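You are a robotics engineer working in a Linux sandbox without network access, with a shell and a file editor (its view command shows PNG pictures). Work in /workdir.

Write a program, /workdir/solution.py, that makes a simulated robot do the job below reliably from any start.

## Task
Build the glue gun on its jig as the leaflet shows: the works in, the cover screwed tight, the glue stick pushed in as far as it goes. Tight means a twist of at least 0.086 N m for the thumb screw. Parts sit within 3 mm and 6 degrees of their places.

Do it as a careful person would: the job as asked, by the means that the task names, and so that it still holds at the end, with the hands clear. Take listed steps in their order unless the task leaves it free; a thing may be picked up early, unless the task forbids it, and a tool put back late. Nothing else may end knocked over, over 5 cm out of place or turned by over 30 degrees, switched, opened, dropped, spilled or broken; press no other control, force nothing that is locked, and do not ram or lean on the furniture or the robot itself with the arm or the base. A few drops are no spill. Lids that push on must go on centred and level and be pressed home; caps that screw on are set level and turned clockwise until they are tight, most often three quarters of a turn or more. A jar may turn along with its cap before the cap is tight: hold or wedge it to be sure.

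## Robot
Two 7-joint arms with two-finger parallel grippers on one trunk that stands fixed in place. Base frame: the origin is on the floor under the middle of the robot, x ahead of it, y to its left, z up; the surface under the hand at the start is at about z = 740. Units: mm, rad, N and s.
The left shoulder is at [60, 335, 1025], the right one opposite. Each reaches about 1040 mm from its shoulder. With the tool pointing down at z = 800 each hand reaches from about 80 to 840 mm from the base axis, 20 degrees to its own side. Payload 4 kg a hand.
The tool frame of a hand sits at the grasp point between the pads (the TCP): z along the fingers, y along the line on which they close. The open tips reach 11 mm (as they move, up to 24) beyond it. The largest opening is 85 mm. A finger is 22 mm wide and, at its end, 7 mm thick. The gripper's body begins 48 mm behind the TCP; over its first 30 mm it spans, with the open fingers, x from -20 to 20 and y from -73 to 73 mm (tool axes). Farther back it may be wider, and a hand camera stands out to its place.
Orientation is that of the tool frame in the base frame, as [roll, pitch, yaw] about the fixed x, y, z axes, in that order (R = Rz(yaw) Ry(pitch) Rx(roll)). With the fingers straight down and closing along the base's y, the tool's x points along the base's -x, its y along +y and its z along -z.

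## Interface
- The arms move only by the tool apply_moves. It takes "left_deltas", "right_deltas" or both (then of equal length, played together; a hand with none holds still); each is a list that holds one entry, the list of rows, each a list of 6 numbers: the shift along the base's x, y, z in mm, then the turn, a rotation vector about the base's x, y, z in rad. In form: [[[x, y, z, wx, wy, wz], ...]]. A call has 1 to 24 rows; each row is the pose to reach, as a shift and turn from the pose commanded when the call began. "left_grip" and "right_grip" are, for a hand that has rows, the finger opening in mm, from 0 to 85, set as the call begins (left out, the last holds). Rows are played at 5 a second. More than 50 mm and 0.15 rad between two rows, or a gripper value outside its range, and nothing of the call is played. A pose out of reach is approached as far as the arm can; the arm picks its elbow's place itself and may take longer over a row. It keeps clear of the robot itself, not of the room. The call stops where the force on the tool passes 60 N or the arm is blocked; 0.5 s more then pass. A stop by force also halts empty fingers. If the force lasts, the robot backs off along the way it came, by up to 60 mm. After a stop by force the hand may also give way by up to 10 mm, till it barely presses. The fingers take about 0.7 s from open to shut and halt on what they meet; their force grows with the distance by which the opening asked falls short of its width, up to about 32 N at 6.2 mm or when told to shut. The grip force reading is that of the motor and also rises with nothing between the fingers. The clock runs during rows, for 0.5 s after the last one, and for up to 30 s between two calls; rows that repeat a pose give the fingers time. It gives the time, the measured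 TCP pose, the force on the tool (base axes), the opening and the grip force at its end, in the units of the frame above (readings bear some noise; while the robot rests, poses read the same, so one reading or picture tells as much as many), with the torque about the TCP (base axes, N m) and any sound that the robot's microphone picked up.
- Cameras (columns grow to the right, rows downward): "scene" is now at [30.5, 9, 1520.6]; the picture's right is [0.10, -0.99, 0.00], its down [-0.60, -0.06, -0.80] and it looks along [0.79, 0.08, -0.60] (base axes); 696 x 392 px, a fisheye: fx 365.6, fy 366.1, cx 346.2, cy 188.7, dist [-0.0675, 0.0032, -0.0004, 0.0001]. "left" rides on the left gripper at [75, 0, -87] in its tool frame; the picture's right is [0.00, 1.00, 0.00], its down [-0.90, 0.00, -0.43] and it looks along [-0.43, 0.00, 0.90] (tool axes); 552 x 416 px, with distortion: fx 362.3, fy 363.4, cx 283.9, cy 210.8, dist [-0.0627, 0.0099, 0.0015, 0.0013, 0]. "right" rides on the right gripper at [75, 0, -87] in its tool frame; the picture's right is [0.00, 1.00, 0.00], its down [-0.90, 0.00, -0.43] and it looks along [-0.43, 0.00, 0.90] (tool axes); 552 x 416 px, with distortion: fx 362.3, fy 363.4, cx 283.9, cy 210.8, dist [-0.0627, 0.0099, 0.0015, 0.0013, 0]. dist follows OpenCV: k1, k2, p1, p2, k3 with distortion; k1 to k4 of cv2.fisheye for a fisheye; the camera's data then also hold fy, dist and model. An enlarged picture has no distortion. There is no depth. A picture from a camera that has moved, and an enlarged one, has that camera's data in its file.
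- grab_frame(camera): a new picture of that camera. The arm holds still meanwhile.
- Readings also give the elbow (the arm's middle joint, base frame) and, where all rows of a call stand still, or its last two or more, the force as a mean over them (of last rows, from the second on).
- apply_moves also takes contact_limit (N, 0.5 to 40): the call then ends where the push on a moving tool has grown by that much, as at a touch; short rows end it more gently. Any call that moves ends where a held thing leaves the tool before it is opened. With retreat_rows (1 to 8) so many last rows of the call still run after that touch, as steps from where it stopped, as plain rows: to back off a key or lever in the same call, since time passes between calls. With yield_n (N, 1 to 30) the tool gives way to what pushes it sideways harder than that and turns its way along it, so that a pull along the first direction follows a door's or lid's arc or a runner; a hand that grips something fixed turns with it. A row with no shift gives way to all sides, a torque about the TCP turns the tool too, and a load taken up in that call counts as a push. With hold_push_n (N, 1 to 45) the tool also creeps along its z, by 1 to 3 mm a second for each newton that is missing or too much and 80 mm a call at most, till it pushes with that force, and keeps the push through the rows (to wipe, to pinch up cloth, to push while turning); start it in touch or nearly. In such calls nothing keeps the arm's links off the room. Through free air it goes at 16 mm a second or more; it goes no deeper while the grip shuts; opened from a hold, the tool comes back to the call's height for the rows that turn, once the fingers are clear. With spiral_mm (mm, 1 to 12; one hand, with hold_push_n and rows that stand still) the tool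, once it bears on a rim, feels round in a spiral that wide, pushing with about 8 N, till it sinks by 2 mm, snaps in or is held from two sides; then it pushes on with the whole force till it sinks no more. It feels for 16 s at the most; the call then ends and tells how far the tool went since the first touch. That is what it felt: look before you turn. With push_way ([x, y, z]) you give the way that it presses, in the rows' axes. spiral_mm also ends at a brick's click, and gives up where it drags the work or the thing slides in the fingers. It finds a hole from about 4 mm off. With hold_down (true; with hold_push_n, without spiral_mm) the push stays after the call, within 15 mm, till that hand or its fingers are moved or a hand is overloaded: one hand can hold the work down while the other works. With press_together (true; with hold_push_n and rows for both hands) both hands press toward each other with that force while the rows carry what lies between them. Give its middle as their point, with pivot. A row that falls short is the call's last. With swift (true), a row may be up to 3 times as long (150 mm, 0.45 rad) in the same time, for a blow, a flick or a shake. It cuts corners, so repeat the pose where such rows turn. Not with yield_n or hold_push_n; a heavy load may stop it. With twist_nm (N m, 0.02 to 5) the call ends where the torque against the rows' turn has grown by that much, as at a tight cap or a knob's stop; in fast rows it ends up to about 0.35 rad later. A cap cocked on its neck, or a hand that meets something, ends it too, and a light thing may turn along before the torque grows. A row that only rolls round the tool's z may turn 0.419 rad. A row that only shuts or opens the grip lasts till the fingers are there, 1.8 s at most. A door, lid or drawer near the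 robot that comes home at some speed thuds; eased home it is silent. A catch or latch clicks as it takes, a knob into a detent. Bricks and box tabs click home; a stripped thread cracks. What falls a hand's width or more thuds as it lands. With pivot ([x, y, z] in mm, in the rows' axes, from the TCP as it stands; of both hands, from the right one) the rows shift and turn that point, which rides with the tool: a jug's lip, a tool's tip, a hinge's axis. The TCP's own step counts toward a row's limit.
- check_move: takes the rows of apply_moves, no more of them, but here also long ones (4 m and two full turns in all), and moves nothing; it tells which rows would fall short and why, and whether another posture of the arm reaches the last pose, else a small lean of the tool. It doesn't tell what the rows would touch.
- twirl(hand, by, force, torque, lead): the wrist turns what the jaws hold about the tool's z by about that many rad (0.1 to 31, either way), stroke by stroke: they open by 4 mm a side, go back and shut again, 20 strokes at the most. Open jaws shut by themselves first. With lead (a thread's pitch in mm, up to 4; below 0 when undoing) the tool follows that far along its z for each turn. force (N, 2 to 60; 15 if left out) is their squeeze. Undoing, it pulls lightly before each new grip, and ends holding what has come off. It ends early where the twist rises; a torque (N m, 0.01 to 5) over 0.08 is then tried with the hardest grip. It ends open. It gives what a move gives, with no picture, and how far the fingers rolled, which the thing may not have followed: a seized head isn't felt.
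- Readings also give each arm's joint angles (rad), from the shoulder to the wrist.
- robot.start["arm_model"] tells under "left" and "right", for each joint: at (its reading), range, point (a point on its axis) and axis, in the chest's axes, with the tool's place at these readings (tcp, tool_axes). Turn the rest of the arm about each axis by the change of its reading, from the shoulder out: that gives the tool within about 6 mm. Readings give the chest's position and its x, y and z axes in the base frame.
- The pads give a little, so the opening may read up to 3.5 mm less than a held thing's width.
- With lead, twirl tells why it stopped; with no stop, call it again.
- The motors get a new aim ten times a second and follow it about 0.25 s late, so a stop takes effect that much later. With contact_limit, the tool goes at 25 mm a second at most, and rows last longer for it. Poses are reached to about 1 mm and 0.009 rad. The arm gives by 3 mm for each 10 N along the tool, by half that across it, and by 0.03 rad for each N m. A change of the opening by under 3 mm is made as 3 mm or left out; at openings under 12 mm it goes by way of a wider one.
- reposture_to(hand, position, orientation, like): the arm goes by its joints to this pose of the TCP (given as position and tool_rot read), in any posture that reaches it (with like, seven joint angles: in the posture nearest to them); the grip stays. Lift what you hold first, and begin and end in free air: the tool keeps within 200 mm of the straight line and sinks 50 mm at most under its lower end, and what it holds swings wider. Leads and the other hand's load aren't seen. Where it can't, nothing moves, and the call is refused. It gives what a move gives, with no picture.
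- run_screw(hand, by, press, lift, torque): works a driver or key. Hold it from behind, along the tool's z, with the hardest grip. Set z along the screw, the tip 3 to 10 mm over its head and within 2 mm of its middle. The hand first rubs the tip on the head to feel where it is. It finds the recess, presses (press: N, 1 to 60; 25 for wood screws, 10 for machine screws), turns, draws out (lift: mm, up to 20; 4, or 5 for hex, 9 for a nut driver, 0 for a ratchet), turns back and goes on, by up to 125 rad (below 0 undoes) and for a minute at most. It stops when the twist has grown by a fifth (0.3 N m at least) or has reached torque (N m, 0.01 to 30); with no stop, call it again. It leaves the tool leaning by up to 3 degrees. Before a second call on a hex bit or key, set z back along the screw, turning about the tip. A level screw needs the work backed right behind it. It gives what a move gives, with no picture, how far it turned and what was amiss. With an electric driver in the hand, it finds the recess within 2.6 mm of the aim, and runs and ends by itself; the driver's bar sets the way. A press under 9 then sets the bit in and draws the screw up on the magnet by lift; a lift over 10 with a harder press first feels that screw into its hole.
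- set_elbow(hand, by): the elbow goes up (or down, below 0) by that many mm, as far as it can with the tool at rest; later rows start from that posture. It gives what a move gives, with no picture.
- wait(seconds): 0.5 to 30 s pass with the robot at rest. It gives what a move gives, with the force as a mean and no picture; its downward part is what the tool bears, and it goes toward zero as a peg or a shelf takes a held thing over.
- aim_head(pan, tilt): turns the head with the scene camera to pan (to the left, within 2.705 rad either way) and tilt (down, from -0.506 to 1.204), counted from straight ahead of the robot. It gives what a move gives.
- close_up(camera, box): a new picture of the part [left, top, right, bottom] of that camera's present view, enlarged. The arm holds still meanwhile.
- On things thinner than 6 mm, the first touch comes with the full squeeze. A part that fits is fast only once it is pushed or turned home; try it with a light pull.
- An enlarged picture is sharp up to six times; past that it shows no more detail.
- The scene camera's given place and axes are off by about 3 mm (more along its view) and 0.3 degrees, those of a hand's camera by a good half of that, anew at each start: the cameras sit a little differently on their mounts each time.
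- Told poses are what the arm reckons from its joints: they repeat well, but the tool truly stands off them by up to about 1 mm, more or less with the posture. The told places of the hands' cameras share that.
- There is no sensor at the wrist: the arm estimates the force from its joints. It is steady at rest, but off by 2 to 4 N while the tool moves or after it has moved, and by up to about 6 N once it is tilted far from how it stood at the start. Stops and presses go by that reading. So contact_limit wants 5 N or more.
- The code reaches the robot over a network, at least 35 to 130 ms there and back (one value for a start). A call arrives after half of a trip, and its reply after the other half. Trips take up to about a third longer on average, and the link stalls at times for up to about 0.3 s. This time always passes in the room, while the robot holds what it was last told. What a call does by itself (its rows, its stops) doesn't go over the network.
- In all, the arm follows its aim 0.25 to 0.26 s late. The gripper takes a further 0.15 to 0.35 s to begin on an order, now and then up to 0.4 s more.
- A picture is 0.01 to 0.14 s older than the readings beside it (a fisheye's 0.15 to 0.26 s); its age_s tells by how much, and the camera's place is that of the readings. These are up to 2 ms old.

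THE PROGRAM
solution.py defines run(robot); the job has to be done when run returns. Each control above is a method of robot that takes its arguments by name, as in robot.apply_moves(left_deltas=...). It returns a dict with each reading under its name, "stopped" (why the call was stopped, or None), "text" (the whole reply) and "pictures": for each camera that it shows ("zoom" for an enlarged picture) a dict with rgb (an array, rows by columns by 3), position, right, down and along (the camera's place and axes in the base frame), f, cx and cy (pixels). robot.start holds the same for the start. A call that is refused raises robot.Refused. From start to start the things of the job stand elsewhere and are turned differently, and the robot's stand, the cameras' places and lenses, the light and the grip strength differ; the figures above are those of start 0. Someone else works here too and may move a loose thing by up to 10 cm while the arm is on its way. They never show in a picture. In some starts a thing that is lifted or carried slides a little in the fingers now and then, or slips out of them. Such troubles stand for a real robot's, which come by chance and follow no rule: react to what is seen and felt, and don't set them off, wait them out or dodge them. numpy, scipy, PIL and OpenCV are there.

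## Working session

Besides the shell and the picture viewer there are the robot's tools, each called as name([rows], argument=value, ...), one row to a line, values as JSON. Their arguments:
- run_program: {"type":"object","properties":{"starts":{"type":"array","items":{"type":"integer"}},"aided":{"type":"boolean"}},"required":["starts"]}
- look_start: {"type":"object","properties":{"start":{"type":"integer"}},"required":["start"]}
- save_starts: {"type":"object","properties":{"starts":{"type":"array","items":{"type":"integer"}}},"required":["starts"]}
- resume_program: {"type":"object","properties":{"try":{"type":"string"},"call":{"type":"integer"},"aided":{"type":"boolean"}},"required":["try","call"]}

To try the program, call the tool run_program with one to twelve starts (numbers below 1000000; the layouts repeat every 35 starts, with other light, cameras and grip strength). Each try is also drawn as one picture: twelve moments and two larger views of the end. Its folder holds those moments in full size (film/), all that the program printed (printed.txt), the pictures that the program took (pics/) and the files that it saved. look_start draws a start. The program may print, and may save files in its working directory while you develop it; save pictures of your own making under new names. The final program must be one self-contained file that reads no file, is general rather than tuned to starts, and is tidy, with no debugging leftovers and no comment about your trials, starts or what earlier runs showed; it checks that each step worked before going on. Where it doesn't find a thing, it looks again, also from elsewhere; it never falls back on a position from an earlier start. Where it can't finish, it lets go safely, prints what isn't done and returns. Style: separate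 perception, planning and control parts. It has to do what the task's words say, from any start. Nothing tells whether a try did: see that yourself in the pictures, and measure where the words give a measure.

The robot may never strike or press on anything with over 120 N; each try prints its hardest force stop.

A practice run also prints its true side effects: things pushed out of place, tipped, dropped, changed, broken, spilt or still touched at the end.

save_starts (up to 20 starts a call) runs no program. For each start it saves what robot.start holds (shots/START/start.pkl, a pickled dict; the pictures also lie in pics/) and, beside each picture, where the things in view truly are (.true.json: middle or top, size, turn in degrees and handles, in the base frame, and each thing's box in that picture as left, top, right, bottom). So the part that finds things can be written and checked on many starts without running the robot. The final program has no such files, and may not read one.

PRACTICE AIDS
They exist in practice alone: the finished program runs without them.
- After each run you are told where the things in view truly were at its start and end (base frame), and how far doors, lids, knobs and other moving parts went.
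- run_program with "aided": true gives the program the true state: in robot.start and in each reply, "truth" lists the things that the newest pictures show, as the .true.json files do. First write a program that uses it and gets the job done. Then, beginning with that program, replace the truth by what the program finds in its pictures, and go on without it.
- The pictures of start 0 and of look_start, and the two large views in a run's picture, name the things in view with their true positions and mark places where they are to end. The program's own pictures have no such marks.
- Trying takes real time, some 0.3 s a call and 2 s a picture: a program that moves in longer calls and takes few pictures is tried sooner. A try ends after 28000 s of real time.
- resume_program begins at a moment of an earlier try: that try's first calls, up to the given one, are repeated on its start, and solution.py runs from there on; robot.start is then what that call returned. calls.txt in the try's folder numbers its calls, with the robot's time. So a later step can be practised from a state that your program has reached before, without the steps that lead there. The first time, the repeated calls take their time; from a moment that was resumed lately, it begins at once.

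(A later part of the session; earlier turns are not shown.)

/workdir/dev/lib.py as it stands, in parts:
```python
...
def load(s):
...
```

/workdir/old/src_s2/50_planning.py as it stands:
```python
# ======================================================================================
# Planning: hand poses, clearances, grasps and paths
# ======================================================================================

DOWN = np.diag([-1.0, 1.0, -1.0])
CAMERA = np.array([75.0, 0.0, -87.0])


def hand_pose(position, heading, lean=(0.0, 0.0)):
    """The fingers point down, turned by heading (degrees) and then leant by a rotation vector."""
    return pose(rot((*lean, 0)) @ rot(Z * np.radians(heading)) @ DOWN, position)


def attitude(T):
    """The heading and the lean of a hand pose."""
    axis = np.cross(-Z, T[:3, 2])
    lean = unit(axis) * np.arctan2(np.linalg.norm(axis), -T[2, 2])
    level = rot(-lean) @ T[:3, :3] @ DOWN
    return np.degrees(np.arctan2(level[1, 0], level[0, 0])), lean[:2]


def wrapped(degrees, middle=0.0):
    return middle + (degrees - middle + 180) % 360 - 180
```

```bash
cd /workdir && sed -n 331,660p src/70_job.py
```

```text
        """Thread the held stick into the rear of the gun; returns whether it went in."""
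        housing, aloft = self.world["housing"], shift(-105, 0, 6)
        tie = inverse(housing.pose) @ transfer.end
        if self.sight(self.world["cover"], housing.pose @ aloft @ tie, True) is not None:
            start, way = housing.pose @ tie, -housing.pose[:3, 0]
            if self.carry(start):
                with self.jig_held():
                    if self.thread(self.hand_for(start), way):
                        self.drive(moved(self.hand_for(start), (STICK_OUT - STICK_HOME) * way), way)
                        return True
        self.lay_down()
        return False

    def thread(self, hand, way):
        """Feel for the opening with the stick's tip, and push it through the guide."""
        arm = self.arm
        for offset in (0 * Z, *circle(0 * Z, way, 4.4, 6), *circle(0 * Z, way, 9, 8)):
            start, depth = moved(hand, offset), np.inf
            arm.move(start, 6)
            for force in (10, 18, 26):
                if depth > STICK_OUT - GUIDE_MOUTH and self.holds():
                    arm.touch(moved(start, (50 + force) * way), force, 3)
                    depth = (arm.pose - start)[:3, 3] @ way
                    if depth > 45 and self.holds():
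                        return True
            if not self.holds():
                break
            arm.move(start, 6)
        return False

    def drive(self, home, way):
        """Push the held stick on until it stops, the hand then being at home, and let it go."""
        arm = self.arm
        arm.move(moved(home, way * (way @ (arm.aim - home)[:3, 3])), 2)
        for force in (13, 18, 24, 30):
            before = arm.pose
            arm.touch(moved(home, (10 + force) * way), force, 3 if force < 15 else 2)
            short = way @ (home - arm.pose)[:3, 3]
            if not self.holds() or short < -4 or short < 3 and gap(arm.pose, before)[0] < 1.5:
                break
        arm.move(moved(arm.aim, way * (way @ (arm.pose - arm.aim)[:3, 3])))
        self.release(opening_for(self.width, True))

    def push_stick(self, stick, transfer):
        """Grip the stick where it juts out of the gun, and push it further in."""
        in_hand = self.straddle(stick, transfer)
        if in_hand is not None:
            with self.jig_held():
                self.arm.jaws(0)
                self.part, self.width, self.in_hand = stick, transfer.width, in_hand
                self.drive(self.hand_for(transfer.end), -self.world["housing"].pose[:3, 0])

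    def lay_down(self):
        """Set whatever the hand holds down on a free spot, the same way up."""
        part = self.part
        if self.holds():
            T = plan_rest(self.world, part, self.arm.side, self.in_hand, self.width)
            if self.carry(moved(T, HOVER * Z)):
                self.lower(T, 8)
        if not self.holds():
            T = self.arm.pose @ self.in_hand
            below = Relief(self.world.bodies(part), 0.0).under(apply(T, part.shape.points))
            part.pose = part.kind.resting(T, np.percentile(below, 80))
        part.sure = False
        self.release(self.width + 15)

    def press(self, side, hand, force):
        """Press down with the shut fingers from a hand pose."""
        arm = self.bench.use(side)
        if arm.travel(moved(hand, 8 * Z), self.bench.ground(), 0):
            arm.touch(moved(hand, -30 * Z), force, 2)
            self.arm.withdraw()

    def swing(self, part, transfer):
        """Push a part that turns on a pin to where the transfer ends, between the open fingers."""
        if self.straddle(part, transfer) is not None:
            self.arm.move(transfer.end @ transfer.grasp, 1.5)
            self.arm.withdraw()

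    def stroke(self, point, first, degrees):
        """Turn a screw clockwise, let go and swing back; returns whether the fingers held it."""
        arm, upright = self.arm, first[2, 2] < -0.9999
        angles = np.linspace(0, degrees, int(np.ceil(degrees / (22 if upright else 8))) + 1)
        poses = [turn_about(point, Z, -angle) @ first for angle in angles]
        held = abs(arm.jaws(0) - 16) < 2 and not arm.follow(poses[1:]) and abs(arm.width - 16) < 2
        arm.jaws(25)
        return held and not arm.follow(poses[-2::-1] + [first])

    def turn_screw(self, screw, boss, count):
        """Give a screw count turns; returns whether it then stands still under a full grip."""
        world, ground = self.world, self.bench.ground(screw)
        cover = world["cover"]
        point = apply(cover.pose, (*boss, 0))
        strokes = plan_strokes(point, ground, self.arm.side)
        if strokes is None:
            raise Stuck(f"no hand can turn the {screw.name}")
        arm = self.bench.use(strokes.side)

        def look():
            view = arm.look(point + HEAD * Z, 42)
            remeasure_anchor(world, cover, point, [view])
            return knurl_phase(view, apply(cover.pose, (*boss, HEAD)))

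        if not arm.travel(moved(strokes.first, 20 * Z), self.bench.ground(), 25):
            return False
        look()
        first = moved(strokes.first, apply(cover.pose, (*boss, 0)) - point)
        point, phases = apply(cover.pose, (*boss, 0)), []
        arm.move(moved(first, 18 * Z))
        arm.touch(first, 9)
        sweeps = [strokes.sweep] * int(np.ceil(360 * count / strokes.sweep))
        if gap(arm.pose, first)[0] < 2.5 and all(self.stroke(point, first, s) for s in sweeps):
            screw.pose = world["housing"].pose @ screw_at(boss, 0)
            phases = [look() for _ in range(2) if self.stroke(point, first, 50)]
        self.arm.withdraw()
        return len(phases) == 2 and alike(*phases) > 0.5


# ======================================================================================
# The job: its steps
# ======================================================================================


class Job:
    def __init__(self, robot):
        self.bench = Bench(robot)
        self.world, self.hands = self.bench.world, Handler(self.bench)

    @property
    def gun(self):
        return self.world["housing"].pose

    def error(self, part, place):
        """The shift and the turn (degrees) by which a part is off a place, in the gun's frame."""
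        T = part.kind.nearest(inverse(self.gun) @ part.pose, place)
        return np.split(difference(T, place) * np.repeat([1, 180 / np.pi], 3), 2)

    def within(self, part, place, aside, above, degrees):
        offset, turned = self.error(part, place)
        return (np.hypot(*offset[:2]) < aside and offset[2] < above
                and np.linalg.norm(turned) < degrees)

    def bring(self, part, places, done, put=None, sides=tuple(SIGNS)):
        """Move a part to places in the gun's frame until done() holds; returns the tries made."""
        bench, shunned, misses = self.bench, {side: [] for side in SIGNS}, 0
        part.placed = False
        for tries in range(14):
            bench.locate(part)
            if done():
                part.placed = True
                return tries
            goal = Place([self.gun @ place for place in places], self.world.uppermost, sides)
            ground, side = bench.ground(part), bench.arm.side
            proper = partial(plan_transfer, part.kind, part.pose, goal,
                             stages_for(self.world, part), ground, side, shunned)
            rough = partial(plan_scoop, part, ground, side, shunned)
            transfer = (proper() or rough()) if misses < 3 else (rough() or proper())
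            misses %= 3
            if transfer is None:
                part.pose = None if tries % 2 else part.pose
                part.sure = False
            elif not self.hands.pick(part, transfer):
                shunned[transfer.side].append(transfer.start @ transfer.grasp)
                misses += 1
            elif transfer.end is None:
                self.hands.lay_down()
            elif not (put if put and transfer.final else self.hands.put)(transfer):
                shunned[transfer.side].append(transfer.end @ transfer.grasp)
        raise Stuck(f"the {part.name} does not get to its place")

    def fit_work(self, name):
        """Put one of the works into the housing; returns whether it had to be moved."""
        part, seat = self.world[name], seat_of(name)
        above, degrees = {"cell": (7, 10), "trigger": (1.8, 25)}.get(name, (1.6, 5))
        tries = self.bring(part, [shift(z=4.5 * (name == "cell")) @ seat],
                           lambda: self.within(part, seat, 2.2, above, degrees))
        if name == "cell":
            self.press_cell()
        if name == "trigger":
            self.align_trigger(3.5)
        return tries > 0

    def press_cell(self):
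        cell, seat = self.world["cell"], seat_of("cell")
        for force in (22, 32, 40, 40, 40, None):
            if self.within(cell, seat, 2.2, 1.2, 2):
                return
            if force:
                T = cell.kind.nearest(cell.pose, self.gun @ seat)
                point = apply(T, (0, np.clip(600 * T[2, 1], -22, 22), 0)) + 9 * Z
                sides = self.bench.arm.side, self.bench.other().side
                side, hand = plan_press(point, self.bench.ground(cell), sides)
                self.hands.press(side, hand, force)
                cell.pose = self.gun @ seat
                self.bench.locate(cell)
        raise Stuck("the cell does not go home")

    def align_trigger(self, tolerance):
        """Swing the trigger on its pin until it points as the leaflet shows."""
        bench, trigger, seat = self.bench, self.world["trigger"], seat_of("trigger")
        shunned = {side: [] for side in SIGNS}
        for attempt in range(8):
            angle = self.error(trigger, seat)[1][2]
            if abs(angle) < tolerance + 0.25 * attempt:
                return
            goal = turn_about(trigger.pose[:3, 3], Z, -angle - 2.2 * np.sign(angle)) @ trigger.pose
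            transfer = plan_transfer(LEVER, trigger.pose, Place([goal]), [],
                                     bench.ground(trigger), bench.arm.side, shunned, True)
            if transfer:
                self.hands.swing(trigger, transfer)
                shunned[transfer.side].append(transfer.start @ transfer.grasp)
            bench.inspect(trigger)
        raise Stuck("the trigger stays askew")

    def check_works(self):
        for _ in range(4):
            if not any([self.fit_work(name) for name in WORKS]):
                return
        raise Stuck("the works do not stay in their places")

    def fit_cover(self):
        bench, cover, seat = self.bench, self.world["cover"], shift(z=COVER_TOP)
        checked = False

        def make_ready():
            nonlocal checked
            bench.locate(cover)
            checked = np.linalg.norm(cover.centre - self.world["housing"].centre) > 160
            if checked:
                self.check_works()

        def put(transfer):
            if not checked:
                self.hands.lay_down()
            elif self.hands.put(transfer):
                return True
            make_ready()
            return False

        def seated():
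            heights = apply(cover.pose, np.c_[BOSSES, np.zeros(3)])[:, 2] - JIG_TOP - COVER_TOP
            cover.heights = heights  # DBG
            return self.within(cover, seat, 4, 3, 3) and heights.max() < 1.5

        make_ready()
        self.bring(cover, [seat], seated, put)
        cover.pose = level_at(cover.pose, JIG_TOP + COVER_TOP)
        cover.placed = False
        self.world.move(self.world["housing"], cover.pose @ inverse(seat))
        cover.placed = True

    def fit_screw(self, screw, boss):
        seat, still = screw_at(boss, 0), False
        for _ in range(8):
            self.bring(screw, [screw_at(boss, LET_GO)], lambda: self.within(screw, seat, 5, 12, 20))
            rise = self.error(screw, seat)[0][2]
            if still and rise < 2.5:
                return
            still = self.hands.turn_screw(screw, boss, np.clip(rise / PITCH + 0.6, 0.8, 7))
        raise Stuck(f"the {screw.name} does not get tight")

    def fit_stick(self):
        bench, stick, home = self.bench, self.world["stick"], stick_at(STICK_HOME)
        shunned, sides = {side: [] for side in SIGNS}, ["left" if self.gun[1, 0] > 0 else "right"]

        for _ in range(4):
            self.bring(stick, [stick_at(STICK_OUT), stick_at(20), home],
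                       lambda: self.world.threaded(stick.pose), self.hands.feed, sides)
            if self.error(stick, home)[0][0] < 1.8:
                return
            transfer = plan_transfer(stick.kind, stick.pose, Place([self.gun @ home], None, sides),
                                     [], bench.ground(stick), bench.arm.side, shunned, True)
            if transfer:
                self.hands.push_stick(stick, transfer)
        raise Stuck("the stick does not go home")

    def finish(self):
        if not any(self.bench.inspect(self.world["trigger"]) for _ in range(3)):
            raise Stuck("the trigger is not to be seen")
        self.align_trigger(2.5)

    def steps(self):
        yield "the survey of the table", self.bench.prepare
        for name in WORKS:
            yield "the " + name, partial(self.fit_work, name)
        yield "the cover", self.fit_cover
        for screw, boss in zip(self.world.screws, BOSSES):
            yield "the " + screw.name, partial(self.fit_screw, screw, boss)
        yield "the glue stick", self.fit_stick
        yield "the last check of the trigger", self.finish

    def trouble_with(self, action):
        """Carry out an action; returns what kept it from its end, if anything did."""
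        try:
            action()
        except Exception as reason:
            return reason
        return None

    def let_go(self):
        if self.hands.part:
            self.hands.lay_down()
        self.bench.park(*self.bench.arms.values())

    def run(self):
        steps, failures = list(self.steps()), 0
        while steps and failures < 2:
            trouble = self.trouble_with(steps[0][1])
            if trouble:
                failures += 1
                self.trouble_with(self.let_go)
                self.trouble_with(self.bench.gauge_gun)
            else:
                steps, failures = steps[1:], 0
        if steps:
            print(f"Stopped: {trouble}. Not done:", ", ".join(name for name, _ in steps))
        self.trouble_with(self.let_go)


def run(robot):
    Job(robot).run()
```

```bash
cd /workdir && cat src/50_planning.py
```

```text
# ======================================================================================
# Planning: postures, clearances, grasps, transfers and routes
# ======================================================================================

DOWN = np.diag([-1.0, 1.0, -1.0])
CAMERA = np.array([75.0, 0.0, -87.0])
SIGNS = {"left": 1, "right": -1}
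SHOULDER = np.array([60.0, 330.0, 1025.0])
UPPER_ARM, FOREARM, WRIST, LONGEST = 420.8, 314.4, 309.5, 722.0
CRUISE, ELBOW_ROOM, CROSSING = 812.0, 700.0, 310.0


def hand_pose(position, heading, lean=(0.0, 0.0)):
    """The fingers point down, turned by heading (degrees) and then leant by a rotation vector."""
    return pose(rot((*lean, 0)) @ rot(Z * np.radians(heading)) @ DOWN, position)


def attitude(T):
    """The heading and the lean of a hand pose."""
    lean = rot_vector(tipped(-Z, T[:3, 2])[:3, :3])
    level = rot(-lean) @ T[:3, :3] @ DOWN
    return np.degrees(np.arctan2(level[1, 0], level[0, 0])), lean[:2]


def arm_line(side, poses):
    """The vectors from the shoulder to the wrist."""
    return poses[..., :3, 3] - WRIST * poses[..., :3, 2] - SHOULDER * (1, SIGNS[side], 1)


def elbow_circle(line):
    """The middle and the radius of the circle on which the elbow may lie, from the shoulder."""
    stretch = np.linalg.norm(line, axis=-1, keepdims=True)
    along = (UPPER_ARM ** 2 - FOREARM ** 2 + stretch ** 2) / (2 * stretch)
    return along * unit(line), np.sqrt(np.maximum(UPPER_ARM ** 2 - along ** 2, 1))


def posture(side, poses):
    """The arm's stretch and the wrist's roll, bend and twist (degrees) at hand poses."""
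    line = arm_line(side, poses)
    ahead, (middle, radius) = unit(line), elbow_circle(line)
    up = unit(Z - ahead * ahead[..., 2:])
    swivel = np.radians(25)
    aside = np.cos(swivel) * up + np.sin(swivel) * SIGNS[side] * np.cross(up, ahead)
    forearm = unit(line - middle - radius * aside)
    x, y, z = np.einsum("...ij,...i->j...", poses[..., :3, :3], forearm)
    hinges = unit(np.cross(aside, ahead)) * unit(np.cross(forearm, poses[..., :3, 2]))
    angles = np.arctan2(y, x), np.arccos(z.clip(-1, 1)), np.arccos(hinges.sum(-1).clip(-1, 1))
    return np.linalg.norm(line, axis=-1), *np.degrees(angles)


def sprawl(side, poses):
    """How far to its own side of the robot's middle the elbow or the wrist may get."""
    line = arm_line(side, poses) * (1, SIGNS[side], 1)
    middle, radius = elbow_circle(line)
    elbow = middle[..., 1] + radius[..., 0] * np.sqrt(1 - unit(line)[..., 1] ** 2)
    return SHOULDER[1] + np.maximum(elbow, line[..., 1])


def skin(boxes, spacing, length):
    """Points on the front of boxes and on the foremost length of their sides."""
    points = []
    for xs, ys, zs in boxes:
        zs = max(zs[0], zs[1] - length), zs[1]
        ticks = [np.linspace(a, b, int(np.ceil((b - a) / spacing)) + 1) for a, b in (xs, ys, zs)]
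        x, y, z = np.meshgrid(*ticks)
        outer = np.isin(x, xs) | (z == zs[1]) | (np.isin(y, ys) & (z == zs[0]))
        points.append(np.c_[x[outer], y[outer], z[outer]])
    return np.vstack(points)


@lru_cache(maxsize=None)
def hand_skin(width, opening):
    """Points on the finger tips, and on the rest of the hand."""
    boxes = finger_boxes(width, opening)
    return (np.vstack([skin(boxes[:2], 2.8, 14), skin(boxes[2:6], 4.0, 8)]),
            np.vstack([skin(boxes[6:], 14, 14), skin(BODY_BOXES[:3], 24, 48),
                       skin(BODY_BOXES[3:], 55, 110)]))


class Ground:
    """What the arms must keep clear of: the things on the table, and the room beside it."""

    def __init__(self, world, *left_out):
        leaflet, self.middle = world["leaflet"].pose, world.middle
        self.sheet = None if leaflet is None else leaflet @ turn(Y, LEAFLET_LEAN) @ shift(-4)
        self.reliefs = [Relief(world.bodies(*left_out), margin) for margin in (0.3, 1.5, 4.0, 8.0)]

    def strain(self, side, poses):
        """What it costs the arm to hold the hand poses: infinite beyond its range."""
        stretch, roll, bend, twist = posture(side, poses)
        aside = sprawl(side, poses) - SIGNS[side] * self.middle[1]
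        over, cost = SIGNS[side] * (self.middle[1] - poses[..., 1, 3]), 0.0
        for value, easy, limit in ((stretch, 690, LONGEST), (-stretch, -380, -280),
                                   (abs(roll), 135, 163), (bend, 95, 108), (-bend, -40, -25),
                                   (twist, 85, 115), (aside, ELBOW_ROOM - 40, ELBOW_ROOM),
                                   (over, CROSSING - 70, CROSSING)):
            share = np.maximum(value - easy, 0) / (limit - easy)
            cost = cost + np.where(share > 1, np.inf, 3 * share ** 2)
        return cost

    def leeway(self, points):
        """How far the last axis of points stays in front of the leaflet."""
        if self.sheet is None:
            return np.full(points.shape[:-2], np.inf)
        return ((self.sheet[:3, 3] - points) @ self.sheet[:3, 0]).min(-1)

    def headroom(self, points):
        """How far the last axis of points stays above the height for travel."""
        return (points[..., 2] - np.maximum(CRUISE, self.reliefs[-1].under(points) + 8)).min(-1)

    def cramp(self, poses, width, opening):
        """What it costs that the hand comes near things: infinite where it would touch them."""
        cost = np.zeros(len(poses))
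        for outline, prices in zip(hand_skin(width, opening),
                                   ((np.inf, 5.0, 0.8, 0.2), (np.inf, np.inf, 6.0, 2.0))):
            for first in range(0, len(poses), 1000):
                points = apply_all(poses[first:first + 1000], outline)
                cells, part = Relief.cells(points), cost[first:first + 1000]
                for relief, price in zip(self.reliefs, prices):
                    part[(points[..., 2] < relief.heights.take(cells)).any(1)] += price
                leeway = self.leeway(points)
                part += np.where(leeway < 6, np.inf, np.interp(leeway, (6, 22), (4, 0)))
        return cost


def backed(poses, distance):
    """Hand poses drawn back as steeply as can be without moving across the pads."""
    pads = poses[..., :3, 1]
    result = poses.copy()
    result[..., :3, 3] += distance * unit(Z - pads * pads[..., 2:])
    return result


Grasps = namedtuple("Grasps", "poses widths costs")


@lru_cache(maxsize=None)
def grasps_of(kind):
    """The hand poses, in a part's frame, that hold it; those on a small patch cost more."""
    poses, widths, costs = [], [], []
    bites, asides = (3, 4.5, 6, 8, 11, 14), (0, 3.5, -3.5, 7, -7, 10, -10)
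    ticks = np.array(list(itertools.product(np.linspace(-1, 1, 13), [0], np.linspace(-1, 1, 13))))
    for grip, angle in itertools.product(kind.grips, range(0, 360, 5)):
        frame = grip.frame @ turn(Y, angle)
        patch = apply(turn(Y, -angle), ticks * (grip.patch[0], 0, grip.patch[1]))
        body = apply(inverse(frame), kind.shape.points)
        wide = body[abs(body[:, 1]) > grip.width / 2 + 0.5]
        for bite, aside in itertools.product(bites, asides):
            tip = patch[:, 2].min() + bite
            held = patch[(patch[:, 2] <= tip) & (abs(patch[:, 0] - aside) <= 11)]
            if len(held) < 12 or tip - held[:, 2].min() < 2.5 or tip - body[:, 2].min() > 55:
                continue
            if ((wide[:, 2] < tip + 0.8) & (abs(wide[:, 0] - aside) < 11.8)).any():
                continue
            spread = np.linalg.norm(held.std(0))
            inset = min(tip - held[:, 2].mean(), 11 - abs(held[:, 0].mean() - aside))
            for flip in (0, 180):
                poses.append(frame @ shift(aside, 0, tip - tip_depth(grip.width)) @ turn(Z, flip))
                widths.append(grip.width)
                costs.append((3 / spread) ** 2 + (2.5 / inset) ** 2 + abs(aside) / 14)
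    poses = np.array(poses)
    fingerprint = (kind.symmetries[:, None] @ poses * np.log(np.arange(2, 18)).reshape(4, 4))
    distinct = np.unique(fingerprint.sum((2, 3)).min(0).round(5), return_index=True)[1]
    return Grasps(poses[distinct], np.array(widths)[distinct], np.array(costs)[distinct])


def opening_for(width, tight):
    """How wide the fingers open around a part."""
    return max(width + (3.5 if tight else 7), 12.5)


def aversion(poses, failures):
    """What it costs that hand poses are like ones that have failed."""
    like = np.c_[np.full((4, 3), 0.3), [25] * 4]
    return sum(12 * (abs(poses - failed) < like).all((-2, -1)) for failed in failures)


def holding_costs(kind, stations, ground, tight, shunned):
    """The cost, by arm, symmetry and grasp, of holding a part at all of the stations."""
    grasps = grasps_of(kind)
    total = np.zeros((len(SIGNS), len(kind.symmetries), len(grasps.poses)), np.float32)
    for T in stations:
        poses = (T @ kind.symmetries)[:, None] @ grasps.poses
        tilt = np.degrees(np.arccos(np.clip(-poses[..., 2, 2], -1, 1)))
        slant = np.degrees(np.arcsin(np.clip(abs(poses[..., 2, 1]), 0, 1)))
        total += np.where((tilt < 57) & (slant < 46),
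                          (tilt / (22 if tight else 40)) ** 2 + (slant / 18) ** 2, np.inf)
        for side, costs in zip(SIGNS, total):
            left = np.isfinite(costs)
            costs[left] += ground.strain(side, shift(z=20) @ poses[left])
            costs += aversion(poses, shunned[side])
        for width in np.unique(grasps.widths):
            left = np.isfinite(total).any(0) & (grasps.widths == width)
            opening = opening_for(width, tight)
            total[:, left] += ground.cramp(poses[left], width, opening)
            left &= np.isfinite(total).any(0) & (slant > 8)
            total[:, left] += ground.cramp(backed(poses[left], 8), width, opening) / 2
    return total


# A place: poses that a held part must reach, the thing they are tied to, the arms that may serve.
Place = namedtuple("Place", "poses anchor sides", defaults=[None, tuple(SIGNS)])
# The part lies at start; the hand holds it by grasp (in its frame) and takes it to end.
Transfer = namedtuple("Transfer", "side width opening grasp start end anchor final cost")


def plan_transfer(kind, T, goal, stages, ground, busy_side, shunned, tight=False):
    """The first move on the best way to a goal, which may lead over stages for a new grip."""
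    grasps, detour = grasps_of(kind), 9.0
    take = holding_costs(kind, [T], ground, tight, shunned)
    first = take.min(1) + grasps.costs + np.array([[1.0 * (side != busy_side)] for side in SIGNS])
    places, tables, onward = [goal], [holding_costs(kind, goal.poses, ground, True, shunned)], [0.0]
    tables[0][[side not in goal.sides for side in SIGNS]] = np.inf
    if (first + tables[0].min(1)).min() > 1.6 * detour:
        places += stages
        tables += [holding_costs(kind, stage.poses, ground, False, shunned) for stage in stages]
        held = np.array([table.min(1) for table in tables])
        steps = np.array([(held + grasps.costs + row).min((1, 2)) for row in held]) + detour
        onward = np.r_[0, np.full(len(stages), np.inf)]
        for _ in range(4):
            onward = np.minimum(onward, (steps + onward).min(1))
    totals = np.array([first + table.min(1) + rest for table, rest in zip(tables, onward)])
    if not np.isfinite(totals.min()):
        if tight:
            return None
        return plan_transfer(kind, T, goal, stages, ground, busy_side, shunned, True)
    end, arm, g = np.unravel_index(totals.argmin(), totals.shape)
    width = grasps.widths[g]
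    return Transfer(list(SIGNS)[arm], width, opening_for(width, tight), grasps.poses[g],
                    T @ kind.symmetries[take[arm, :, g].argmin()],
                    places[end].poses[0] @ kind.symmetries[tables[end][arm, :, g].argmin()],
                    places[end].anchor, end == 0, totals.min())


def plan_scoop(part, ground, busy_side, shunned):
    """A rough grip across a part that no proper one reaches, wherever the fingers fit beside it."""
    points = apply(part.pose, part.shape.points)
    middle, best = apply(part.pose, part.shape.solids[0].centre), None
    for heading, tilt in itertools.product(range(0, 360, 10), (0, 15, -15, 30, -30)):
        T = hand_pose(middle, heading) @ turn(Y, tilt)
        x, y, _ = apply(inverse(T), points).T
        y = y[abs(x) < 19]
        width = 2 * np.ceil(np.ptp(y) / 2)
        if width < 75:
            poses = np.array([T @ shift(aside, (y.min() + y.max()) / 2, bite - tip_depth(width))
                              for aside in (0, 3.5, -3.5, 7, -7) for bite in (6, 4, 2)])
            costs = ground.cramp(poses, width, width + 4) + np.tile([0, 1, 3], 5)
            costs += np.repeat([0, 1, 1, 3, 3], 3) + (tilt / 20) ** 2 + width / 10
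            for side in SIGNS:
                cost = (costs + ground.strain(side, shift(z=20) @ poses) + (side != busy_side)
                        + aversion(poses, shunned[side]))
                if cost.min() < (best.cost if best else np.inf):
                    grasp = inverse(part.pose) @ poses[cost.argmin()]
                    best = Transfer(side, width, width + 4, grasp, part.pose, None, None, False,
                                    cost.min())
    return best


def free_spot(world, part):
    """A bare spot of the table that both hands reach, well away from its edge."""
    spots = np.array(list(itertools.product((370, 410, 450), range(-200, 201, 50), [TABLE])))
    taken = np.vstack([apply(T, shape.points) for shape, T in world.bodies(part)])
    room = np.linalg.norm(spots[:, None, :2] - taken[:, :2], axis=2).min(1)
    drawback = abs(spots - (450, 0, 0)) @ (0.3, 0.1, 0)
    return spots[np.argmax(np.minimum(room, 60 + part.shape.reach) - drawback)]


def plan_rest(world, part, side, in_hand, width):
    """The pose in which a held part can be set down on a free spot without turning it over."""
    ground, spot, yaws = Ground(world, part), free_spot(world, part), np.arange(-180, 180, 15)
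    centred = moved(part.pose, -part.centre)
    poses = np.array([part.kind.resting(shift(*spot) @ turn(Z, yaw) @ centred, TABLE)
                      for yaw in yaws])
    hands = shift(z=15) @ poses @ inverse(in_hand)
    cost = np.minimum(ground.cramp(hands, width, width + 15), 30) + ground.strain(side, hands)
    return poses[np.argmin(cost + abs(yaws) / 90)]


def stages_for(world, part):
    """Places at which a part can be set down and gripped anew."""
    kind, spot, poses = part.kind, free_spot(world, part), []
    for rest, yaw in itertools.product(kind.rests, range(0, 360, 45)):
        T = shift(*spot) @ turn(Z, yaw) @ rest @ shift(*-kind.shape.centre)
        T = kind.resting(T, TABLE)
        if kind.shape.base(T) < TABLE + 3 and all(gap(kind.nearest(T, P), P)[1] > 5 for P in poses):
            poses.append(T)
    stages = [Place([T]) for T in poses]
    if kind.name == "screw":
        board = world["right board"]
        holes = [board.pose @ shift(x, y, RACK_TOP + HEAD / 2 + LET_GO) for x, y in RACK_HOLES]
        stages += [Place([T], board) for T in holes if not world.near(T[:3, 3], 12, board, part)]
    return stages


def plan_press(point, ground, sides, shunned_way=0 * Z):
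    """The arm and the hand pose with which the shut finger tips reach a point from above.

    The first of the sides is preferred, and so is a hand that keeps out of the shunned way.
    """
    pads, poses, options = pad_shape(0).corners, [], []
    for heading, tilt in itertools.product(range(0, 360, 10), (0, 12, -12, 24, -24)):
        T = hand_pose((0, 0, 0), heading) @ turn(Y, tilt)
        tips = apply(T, pads)
        poses.append(moved(T, point - tips[tips[:, 2] < tips[:, 2].min() + 0.01].mean(0)))
    poses = np.array(poses)
    intrusion = ((apply_all(poses, hand_skin(0, 0)[1]) - point) @ shunned_way).max(1)
    for rank, side in enumerate(sides):
        cost = ground.strain(side, poses) + ground.cramp(moved(poses, 3.5 * Z), 0, 0)
        cost += 40 * (1 + poses[:, 2, 2]) + intrusion / 8
        options.append((cost.min() + 2 * rank, side, poses[cost.argmin()]))
    return min(options, key=lambda option: option[0])[1:]


class Search:
    """Where an opening may lie, as odds over level offsets; each miss rules some of them out.

    A picture tells least along its line of sight, so the search reaches farthest that way.
    """

    def __init__(self, sight, entry):
        self.spots, aims = (np.array(list(itertools.product(ticks, ticks, [0])))
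                            for ticks in (np.arange(-5, 5.1, 0.25), np.arange(-4, 4.1)))
        self.aims, self.entry, along = list(aims), entry, unit(sight * (1, 1, 0))
        self.odds = (1 + (self.spots @ along / 2.4) ** 2
                     + (self.spots @ np.cross(Z, along) / 1.6) ** 2) ** -3

    def around(self, offset, radius, blur=0.15):
        return expit((radius - np.linalg.norm(self.spots - offset, axis=1)) / blur)

    def next_aim(self):
        chances = [self.odds @ self.around(aim, self.entry.play) for aim in self.aims]
        return self.aims.pop(np.argmax(chances))

    def missed(self, offset, caught):
        close = self.around(offset, self.entry.catch, 0.3)
        self.odds *= 1.05 - self.around(offset, self.entry.play)
        self.odds *= 0.08 + close if caught else 1.25 - close


# The hand turns a screw about its upright axis through sweep degrees, beginning at the pose first.
Strokes = namedtuple("Strokes", "side first sweep tilt")


def plan_strokes(point, ground, busy_side):
    """The best way to turn the head of the screw that sits in the cover at a point."""
    pads, step, best, most = pad_shape(16).corners, 5, None, 0.0
    for side, tilt in itertools.product(SIGNS, (0, 10, -10, 19, -19, 28, -28, 36, -36)):
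        T = hand_pose((0, 0, 0), 0) @ turn(Y, tilt)
        T = moved(T, -apply(T, (-4 * np.sign(tilt), 0, tip_depth(16) - 5)))
        T = moved(T, Z * (2 - apply(T, pads)[:, 2].min()))
        poses = np.array([shift(*point) @ turn(Z, -angle) @ T for angle in range(0, 360, step)])
        free = ground.cramp(poses, 16, 25) < 12
        cost = np.tile(np.where(free, ground.strain(side, poses), np.inf), 2)
        for count in range(7, 36):
            worst = sliding_window_view(cost, count).max(1)
            sweep = step * (count - 1)
            merit = (sweep / (sweep + 90) * (1 if tilt else 1.5)
                     / (1 + worst.min() / 8 + abs(tilt) / 100 + 0.1 * (side != busy_side)))
            if merit > most:
                best, most = Strokes(side, poses[worst.argmin() % len(poses)], sweep, tilt), merit
    return best


def plan_view(side, start, point, distance, eyes, ground, axis=0 * Z):
    """A hand pose near start that shows the point from another side than the earlier eyes do.

    For a long, thin thing only the sides around its axis count.
    """
    outward = np.cross(unit(arm_line(side, hand_pose(point, 0)) * (1, 1, 0)), Z)[:2]
    poses = []
    for heading, lean, angle in itertools.product(range(0, 360, 15), np.radians([-15, 0, 15, 30]),
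                                                  np.radians([18, 28, 38])):
        T = hand_pose((0, 0, 0), heading, lean * outward)
        sight = CAMERA + distance * np.array([-np.sin(angle), 0, np.cos(angle)])
        poses.append(moved(T, point - apply(T, sight)))
    poses = np.array(poses)
    rays = unit(poses[:, :3, :3] @ CAMERA + poses[:, :3, 3] - point)
    points = apply_all(poses, np.vstack(hand_skin(85, 85)))
    cost = ground.strain(side, poses) + ((np.degrees(np.arccos(rays[:, 2])) - 30) / 12) ** 2
    cost += abs(posture(side, poses)[1] - posture(side, start)[1]) / 90 + 8 * (1 + poses[:, 2, 2])
    sideways = np.eye(3) - np.outer(axis, axis)
    for eye in eyes:
        cosine = (unit(rays @ sideways) @ unit(sideways @ (eye - point))).clip(-1, 1)
        cost += (np.maximum(42 - np.degrees(np.arccos(cosine)), 0) / 10) ** 2
    cost[(ground.headroom(points) < -6) | (ground.leeway(points) < 20)] = np.inf
    return poses[cost.argmin()], cost.min()


def line(start, goal, step):
    """Evenly spaced poses on the straight way to the goal."""
    way = difference(goal, start)
    count = int(np.ceil(max(np.linalg.norm(way[:3]) / step, np.linalg.norm(way[3:]) / 0.135, 0.1)))
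    return [nudged(start, way * (i + 1) / count) for i in range(count)]


def swing(side, roll, start, goal):
    """Poses from start to goal, turning whichever way keeps the wrist's roll in its range."""
    ends = [np.r_[T[:3, 3], np.hstack(attitude(T))] for T in (start, goal)]
    options = []
    for extra in (0, 360, -360):
        change = ends[1] - ends[0]
        change[3] = wrapped(change[3]) + extra
        angle = abs(np.radians(change[3])) + np.linalg.norm(change[4:])
        count = int(np.ceil(max(np.linalg.norm(change[:3]) / 42, angle / 0.13, 0.1)))
        states = ends[0] + change * np.linspace(0, 1, count + 1)[:, None]
        poses = np.array([hand_pose(s[:3], s[3], s[4:]) for s in states])
        rolls = np.unwrap(np.r_[roll, posture(side, poses)[1]], period=360)
        options.append((max(abs(rolls[-1]), 180) + 0.1 * abs(change[3]), poses))
    return min(options, key=lambda option: option[0])[1]


def plan_route(side, roll, start, goal, outline, ground):
    """Poses that lead up, across and down; outline has points of the hand and of its load."""
    def cleared(T):
        T = moved(T, Z * max(0, -ground.headroom(apply(T, outline))))
        T = moved(T, -X * max(0, 15 - ground.leeway(apply(T, outline))))
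        reach = arm_line(side, T)
        return moved(T, -unit(reach * (1, 1, 0)) * max(0, np.linalg.norm(reach) - LONGEST))

    corners = [start, *map(cleared, swing(side, roll, cleared(start), cleared(goal))), goal]
    return [T for A, B in zip(corners, corners[1:]) if max(gap(A, B)) > 1e-3
            for T in line(A, B, 48)] + [goal]
```

```bash
cd /workdir && ls shots | tr '\n' ' '; python - <<'E'
import pickle,glob,os
import numpy as np
for d in sorted(glob.glob('shots/*'),key=lambda s:int(os.path.basename(s))):
    try: s=pickle.load(open(d+'/start.pkl','rb'))
    except Exception as e: print(d,e); continue
    print(os.path.basename(d), np.round(s['left_position']), s['left_joint angles'], np.round(s['right_position']), s['right_joint angles'])
E
cat dev/dbg.py; head -5 runs/045_start46/calls.txt
```

```text
0 1 10 11 12 13 14 15 16 17 18 19 2 20 21 22 3 4 5 6 7 8 9 0 [ 483.  250. 1075.] [-0.086, 0.312, -0.38, 1.414, 0.115, 1.435, 2.847] [ 506. -199. 1050.] [-0.274, 0.539, -0.958, 1.349, 0.436, 1.471, 2.485]
1 [ 444.  120. 1036.] [0.159, 0.365, -0.489, 1.489, 0.173, 1.33, 2.48] [ 480. -253. 1006.] [-0.56, 0.602, -1.22, 1.58, 0.574, 1.367, 2.421]
2 [ 494.  226. 1066.] [-0.021, 0.354, -0.372, 1.384, 0.127, 1.426, 2.794] [ 417. -193. 1093.] [-0.298, 0.262, -0.866, 1.501, 0.199, 1.47, 2.573]
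3 [ 506.  197. 1004.] [-0.136, 0.494, -0.668, 1.461, 0.311, 1.295, 2.581] [ 416. -195. 1076.] [-0.321, 0.271, -0.887, 1.552, 0.211, 1.417, 2.56]
4 [498. 217. 998.] [-0.443, 0.689, -1.246, 1.51, 0.658, 1.414, 2.304] [ 485. -245. 1041.] [-0.438, 0.476, -0.991, 1.478, 0.401, 1.401, 2.573]
5 [ 475.  264. 1005.] [-0.585, 0.567, -1.189, 1.6, 0.539, 1.342, 2.466] [ 518. -165. 1021.] [-0.084, 0.546, -0.731, 1.346, 0.36, 1.384, 2.503]
6 [ 466.  280. 1046.] [-0.661, 0.501, -1.218, 1.545, 0.473, 1.426, 2.555] [ 509. -190. 1046.] [-0.178, 0.51, -0.803, 1.342, 0.361, 1.44, 2.534]
7 [ 484.  249. 1044.] [-0.298, 0.386, -0.709, 1.484, 0.253, 1.363, 2.714] [ 437. -141. 1062.] [-0.044, 0.354, -0.723, 1.468, 0.236, 1.408, 2.456]
8 [ 481.  253. 1030.] [-0.567, 0.597, -1.262, 1.52, 0.569, 1.44, 2.423] [ 516. -169. 1012.] [-0.072, 0.536, -0.686, 1.375, 0.337, 1.351, 2.524]
9 [ 319.  563. 1052.] [-0.654, 0.105, 0.091, 1.728, -0.01, 1.311, -2.395] [ 476. -264. 1004.] [-0.609, 0.611, -1.265, 1.604, 0.593, 1.368, 2.412]
10 [ 422.  185. 1087.] [-0.456, 0.421, -1.25, 1.491, 0.398, 1.517, 2.351] [ 497. -219.  993.] [-0.281, 0.51, -0.822, 1.534, 0.382, 1.267, 2.55]
11 [ 408.  211. 1094.] [-0.618, 0.412, -1.384, 1.532, 0.405, 1.532, 2.375] [ 509. -190.  998.] [-0.195, 0.55, -0.815, 1.456, 0.403, 1.309, 2.492]
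12 [ 480.  255. 1090.] [-0.569, 0.564, -1.316, 1.367, 0.543, 1.609, 2.463] [ 507. -194. 1022.] [-0.234, 0.541, -0.878, 1.408, 0.415, 1.384, 2.491]
13 [ 534.  262. 1008.] [-0.504, 0.757, -1.281, 1.398, 0.724, 1.501, 2.405] [ 440. -134. 1072.] [-0.014, 0.36, -0.712, 1.426, 0.234, 1.442, 2.447]
14 [ 497.  221. 1055.] [-0.394, 0.545, -1.084, 1.388, 0.476, 1.487, 2.477] [ 440. -135. 1058.] [-0.007, 0.361, -0.691, 1.463, 0.23, 1.4, 2.449]
15 [ 503.  206. 1001.] [-0.154, 0.48, -0.66, 1.487, 0.3, 1.276, 2.602] [ 482. -252. 1029.] [-0.552, 0.576, -1.216, 1.522, 0.543, 1.421, 2.447]
16 [ 527.  132. 1023.] [-0.002, 0.597, -0.738, 1.26, 0.393, 1.426, 2.44] [ 417. -195. 1072.] [-0.312, 0.271, -0.874, 1.562, 0.209, 1.405, 2.562]
17 [ 426.  172. 1080.] [0.04, 0.246, -0.475, 1.496, 0.113, 1.429, 2.621] [ 521. -155. 1029.] [-0.047, 0.548, -0.709, 1.304, 0.347, 1.41, 2.503]
18 [501. 212. 990.] [-0.307, 0.559, -0.922, 1.52, 0.457, 1.288, 2.473] [ 429. -166. 1079.] [-0.159, 0.309, -0.787, 1.48, 0.218, 1.442, 2.51]
19 [515. 173. 988.] [-0.126, 0.571, -0.763, 1.435, 0.398, 1.295, 2.475] [ 486. -243. 1029.] [-0.442, 0.494, -1.004, 1.504, 0.421, 1.372, 2.55]
20 [ 421.  186. 1086.] [-0.03, 0.222, -0.518, 1.51, 0.11, 1.438, 2.648] [ 511. -185.  997.] [-0.182, 0.557, -0.81, 1.447, 0.407, 1.311, 2.484]
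21 [ 489.  238. 1060.] [-0.49, 0.562, -1.203, 1.412, 0.522, 1.515, 2.456] [ 512. -180. 1040.] [-0.183, 0.548, -0.867, 1.335, 0.412, 1.443, 2.482]
22 [ 421.  185. 1092.] [-0.08, 0.23, -0.588, 1.489, 0.127, 1.463, 2.63] [ 429. -167. 1088.] [-0.159, 0.305, -0.791, 1.454, 0.216, 1.471, 2.512]


# ---- development hooks ----
import time, pickle, traceback, resource, base64, zlib
np.set_printoptions(precision=1, suppress=True, linewidth=200)
cv2.setNumThreads(1)
LOG = open("log.txt", "w"); REC = open("rec.pkl", "wb"); CLOCK = [0.0, 0]; PICS = []; JOB = []; T0 = time.time(); RESUME = None; LAST = None
def d6(A, B): return difference(A, B) * [1, 1, 1, 57.3, 57.3, 57.3]
def fmt(x):
    if isinstance(x, (tuple, list)): return "(" + " ".join(map(fmt, x)) + ")"
    return "%.2f" % x if isinstance(x, (float, np.floating)) else str(x)
def log(*a): print("%4d c%d" % tuple(CLOCK), *map(fmt, a), file=LOG, flush=True)
def note(view, items, tag):
    im = (np.clip(view.light * 1.3, 0, 1) ** (1 / 2.2) * 255).astype(np.uint8)
    for shape, T in items:
        t = Trace(view, shape, T)
        for u, o in zip(view.project(t.points), t.outline): cv2.circle(im, (int(u[0] * 16), int(u[1] * 16)), 12, (255, 0, 255) if o else (0, 255, 255), -1, cv2.LINE_AA, 4)
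    cv2.putText(im, "%d %s" % (len(PICS), tag), (5, 20), 0, .7, (255, 0, 0), 2); cv2.imwrite("n%03d.jpg" % len(PICS), im[..., ::-1]); PICS.append(tag); return "n%d" % (len(PICS) - 1)
def hook(owner, name):
    def deco(f):
        orig = owner[name] if isinstance(owner, dict) else getattr(owner, name)
        g = lambda *a, **k: f(orig, *a, **k)
        if isinstance(owner, dict): owner[name] = g
        else: setattr(owner, name, g)
    return deco
def snap(w): return {n: (t.pose, t.sure, t.placed, list(t.guesses)) for n, t in w.things.items()}, [sh.solids[0].corners for sh, _ in w.clutter]
def record(what, views, **k):
    pickle.dump(dict(what=what, call=CLOCK[1], side=JOB[0].bench.arm.side, world=snap(JOB[0].world), views=[dict(jpg=v.jpg, gain=v.gain, pose=v.pose, focal=v.focal, middle=v.middle, hand=getattr(v, "hand", None)) for v in views], **k), REC); REC.flush()
@hook(View, "__init__")
def _(f, s, picture, correction, gain): f(s, picture, correction, gain); s.jpg, s.gain = cv2.imencode(".jpg", picture["rgb"], [cv2.IMWRITE_JPEG_QUALITY, 98, cv2.IMWRITE_JPEG_SAMPLING_FACTOR, cv2.IMWRITE_JPEG_SAMPLING_FACTOR_444])[1], gain
@hook(Arm, "look")
def _(f, s, *a): v = f(s, *a); v.hand = s.pose, s.width; return v
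class Spy:
    def __init__(self, robot): self._r = robot
    def __getattr__(self, n):
        f = getattr(self._r, n)
        if not callable(f) or n == "Refused": return f
        def g(**k):
            CLOCK[1] += 1; r = f(**k); CLOCK[0] = r.get("time", CLOCK[0])
            extra = [l for l in r["text"].split("\n") if l and not l.startswith(("left", "right", "time", "chest", "head", "stopped")) and n == "apply_moves"]
            extra = [l for l in extra if "so far" not in l]
            if r.get("stopped") and ("contact_limit" not in k or "row's line" not in r["stopped"]) or any("sound" in l or "heard" in l for l in extra): log("   !", n, str(r.get("stopped"))[:110], [l[:110] for l in extra])
            for side in SIGNS:
                if side + "_deltas" in k: TORQ.append((r[side + "_ft_torque"][2], r[side + "_grasp_force"]))
                if side + "_deltas" in k or k.get("hand") == side: print(CLOCK[1], side, *r[side + "_position"], *r[side + "_tool_rot"], *r[side + "_elbow"], *r[side + "_joint angles"], file=TRC, flush=True)
            return r
        return g
TORQ = []
TRC = open("trace.txt", "w")
G = globals()
@hook(G, "measure_part")
def _(f, w, p, views):
    record("part", views, name=p.name); before = p.centre; T = f(w, p, views); P = p.pose if T is None else T
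    log("  measure", p.name, "ok" if T is not None else "NOTFOUND", p.quality, "at", apply(P, p.shape.centre), "moved", apply(P, p.shape.centre) - before, "up", P[2, :3].round(2).tolist(), [note(v, [(p.shape, P)], p.name) for v in views]); return T
@hook(G, "measure_held")
def _(f, p, hand, view, doubt):
    record("held", [view], name=p.name, doubt=doubt); T = f(p, hand, view, doubt); d = d6(inverse(hand) @ T, inverse(hand) @ p.pose); log("  held", p.quality, d, note(view, [(p.shape, T)], "held " + p.name)); return T
@hook(G, "remeasure_anchor")
def _(f, w, a, point, views):
    record("anchor", views, name=a.name, point=point); P = a.pose; r = f(w, a, point, views); log("  anchor", a.name, a.quality, d6(a.pose, P)[[0, 1, 5]], "rise", r, note(views[0], [(a.shape, a.pose)], "anchor") if a.quality[0] < .5 else ""); return r
@hook(G, "sightings")
def _(f, w, parts, views): record("find", views, names=[p.name for p in parts]); return f(w, parts, views)
@hook(G, "find_parts")
def _(f, w, parts, batches):
    f(w, parts, batches); sc = lambda T: int(next(s for s, _, P in find_parts.found if P is T))
    log("find_parts", [(p.name, p.centre.round(), [sc(T) for T in p.guesses[:3]]) for p in parts if p.pose is not None], *(["MISSING", p.name] for p in parts if p.pose is None))
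@hook(G, "find_large")
def _(f, t, *a): f(t, *a); log("find_large", t.name, [apply(T, t.shape.centre).round() for T in t.guesses] or "MISSING")
@hook(G, "plan_scoop")
def _(f, *a): p = f(*a); log(" SCOOP", p and (p.side, p.width, p.cost)); return p
@hook(G, "plan_transfer")
def _(f, kind, *a):
    t = time.process_time(); p = f(kind, *a); tl = lambda T: int(np.degrees(np.arccos(min(1, -(T @ p.grasp)[2, 2]))))
    if p is None: record("noplan", [], name=kind.name, T=a[0], goal=a[1].poses)
    log(" plan", kind.name, p and (p.side, p.width, "final" if p.final else "stage", p.cost, tl(p.start), tl(p.end)) or "NONE", "%.1fs" % (time.process_time() - t)); return p
@hook(G, "plan_strokes")
def _(f, *a): p = f(*a); log(" strokes", p and (p.side, p.sweep, p.tilt)); return p
@hook(G, "knurl_phase")
def _(f, view, top): record("knurl", [view], top=top); note(view, [], "knurl"); return f(view, top)
@hook(G, "alike")
def _(f, a, b): r = f(a, b); log("  alike", r, np.linalg.norm(a), np.linalg.norm(b), "n%d" % (len(PICS) - 1)); return r
@hook(Handler, "pick")
def _(f, s, part, tr):
    part.quality = None; r = f(s, part, tr); log(" pick" if r else " PICK FAILED", part.quality, "width", s.arm.width, "" if r else s.arm.last); return r
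@hook(Arm, "jaws")
def _(f, s, w):
    r = f(s, w)
    if w == 0: s.last = r
    return r
Arm.last = None
@hook(Handler, "stroke")
def _(f, s, *a):
    TORQ.clear(); r = f(s, *a)
    if not r: log("  STROKE FAILED", s.arm.last, s.arm.width)
    if a[2] == 50: log("  twist", s.arm.side, [tuple(round(float(x), 3) for x in q) for q in TORQ])
    return r
@hook(Handler, "lower")
def _(f, s, T, b):
    h = f(s, T, b); log("  lower", h, "xy", d6(s.arm.pose, s.hand_for(T))[[0, 1, 3, 4, 5]], "F", s.arm.force); return h
@hook(Handler, "lay_down")
def _(f, s): log(" LAY DOWN", s.arm.width); return f(s)
TRACE = [False]
@hook(Arm, "follow")
def _(f, s, poses, *a, **k):
    r = f(s, poses, *a, **k)
    if TRACE[0] and not k.get("free"): log("    at", apply(inverse(JOB[0].gun), s.pose[:3, 3]), "F", s.force, "stop" if r else "")
    return r
for _n in ("press", "drive", "swing", "thread"):
    @hook(Handler, _n)
    def _(f, s, *a, _n=_n): log(" " + _n); TRACE[0] = True; r = f(s, *a); TRACE[0] = False; return r
@hook(Arm, "feel")
def _(f, s, poses, force):
    c = CLOCK[1]; r = f(s, poses, force)
    if CLOCK[1] - c > int(np.ceil(len(poses) / 22)): log("   feel again", CLOCK[1] - c, r, s.force)
    return r
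@hook(Search, "__init__")
def _(f, s, sight, play): f(s, sight, play); s.u = unit(sight * (1, 1, 0)); s.n = 0; s.el = np.degrees(np.arccos(unit(sight)[2]))
@hook(Search, "next_aim")
def _(f, s):
    a = f(s); s.n += 1
    if s.n > 1: log("  peck", s.n, "toward camera %.1f aside %.1f" % (a @ s.u, a @ np.cross(Z, s.u)), "ray", s.el)
    return a
@hook(Arm, "bear_down")
def _(f, s, force): p = s.pose; f(s, force); log("  bear down", s.side, d6(s.pose, p), "F", s.force, "tilt", np.degrees(np.arccos(-s.pose[2, 2])))
@hook(Job, "error")
def _(f, s, p, place):
    e = f(s, p, place); key = (CLOCK[1], p.name)
    if np.linalg.norm(e[0]) < (160 if p.name == "stick" else 25) and key != getattr(s, "key", None): s.key = key; log("  error", p.name, e, getattr(p, "heights", ""))
    return e
@hook(Arm, "travel")
def _(f, s, goal, *a):
    r = f(s, goal, *a)
    if not r: log("  TRAVEL SHORT", s.side, d6(s.pose, goal), "goal", goal[:3, 3], np.array(posture(s.side, goal)), "roll", s.roll)
    return r
@hook(Arm, "calibrate")
def _(f, s): r = f(s); log("calibrate", s.side, r, d6(s.correction, np.eye(4)), s.gain); return r
@hook(Job, "trouble_with")
def _(f, s, action):
    r = f(s, action)
    if r:
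        log("TROUBLE", "".join(traceback.format_exception(r))[-600:] if not isinstance(r, Stuck) else r)
        if not RETRY: raise r
    return r
RETRY = True
def slim(c): return {k: (dict(v, rgb=None) if k == "lens" else v) for k, v in c.__dict__.items() if k != "robot"}
@hook(Job, "steps")
def _(f, s):
    steps = list(f(s)); names = [n for n, _ in steps]
    for name, step in steps[names.index(RESUME["name"]) + 1 if RESUME else 0:names.index(LAST) + 1 if LAST else None]:
        def g(name=name, step=step):
            log("==", name); step(); b = s.bench
            pickle.dump(dict(name=name, clock=list(CLOCK), world=snap(s.world), arms={k: slim(a) for k, a in b.arms.items()}, head=slim(b.head), side=b.arm.side), open("state%d.pkl" % CLOCK[1], "wb"))
        yield name, g
def revive(cls, d, robot): o = cls.__new__(cls); o.__dict__.update(d); o.robot = robot; return o
def make_job(robot):
    if not RESUME: return Job(robot)
    job = Job.__new__(Job); b = job.bench = Bench.__new__(Bench); b.robot, b.world = robot, World(); CLOCK[:] = RESUME["clock"]
    b.arms = {k: revive(Arm, d, robot) for k, d in RESUME["arms"].items()}; b.arm, b.head = b.arms[RESUME["side"]], revive(Head, RESUME["head"], robot)
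    for n, v in RESUME["world"][0].items(): t = b.world[n]; t.pose, t.sure, t.placed, t.guesses = v
    b.world.clutter = [(Shape([Solid(*np.split(c, 2), 0.0, "table")], (), 1000), np.eye(4)) for c in RESUME["world"][1]]
    job.world, job.hands = b.world, Handler(b); return job
def run(robot):
    job = make_job(Spy(robot)); JOB.append(job)
    try: G.get("experiment", Job.run)(job)
    except Exception: print(traceback.format_exc()[-300:])
    log("== end"); print("t %d calls %d real %d cpu %d MB %d" % (*CLOCK, time.time() - T0, time.process_time(), resource.getrusage(0).ru_maxrss / 1024))
1 2.7 s apply_moves
2 5.5 s apply_moves
3 5.5 s close_up
4 7.0 s apply_moves
5 7.1 s close_up
```

save_starts(starts=[46,81,116,36,56])

```text
shots/46: start.pkl, pics/000_scene.true.json, pics/000_right.true.json, pics/000_left.true.json
shots/81: start.pkl, pics/000_scene.true.json, pics/000_right.true.json, pics/000_left.true.json
shots/116: start.pkl, pics/000_scene.true.json, pics/000_right.true.json, pics/000_left.true.json
shots/36: start.pkl, pics/000_scene.true.json, pics/000_right.true.json, pics/000_left.true.json
shots/56: start.pkl, pics/000_scene.true.json, pics/000_right.true.json, pics/000_left.true.json
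```

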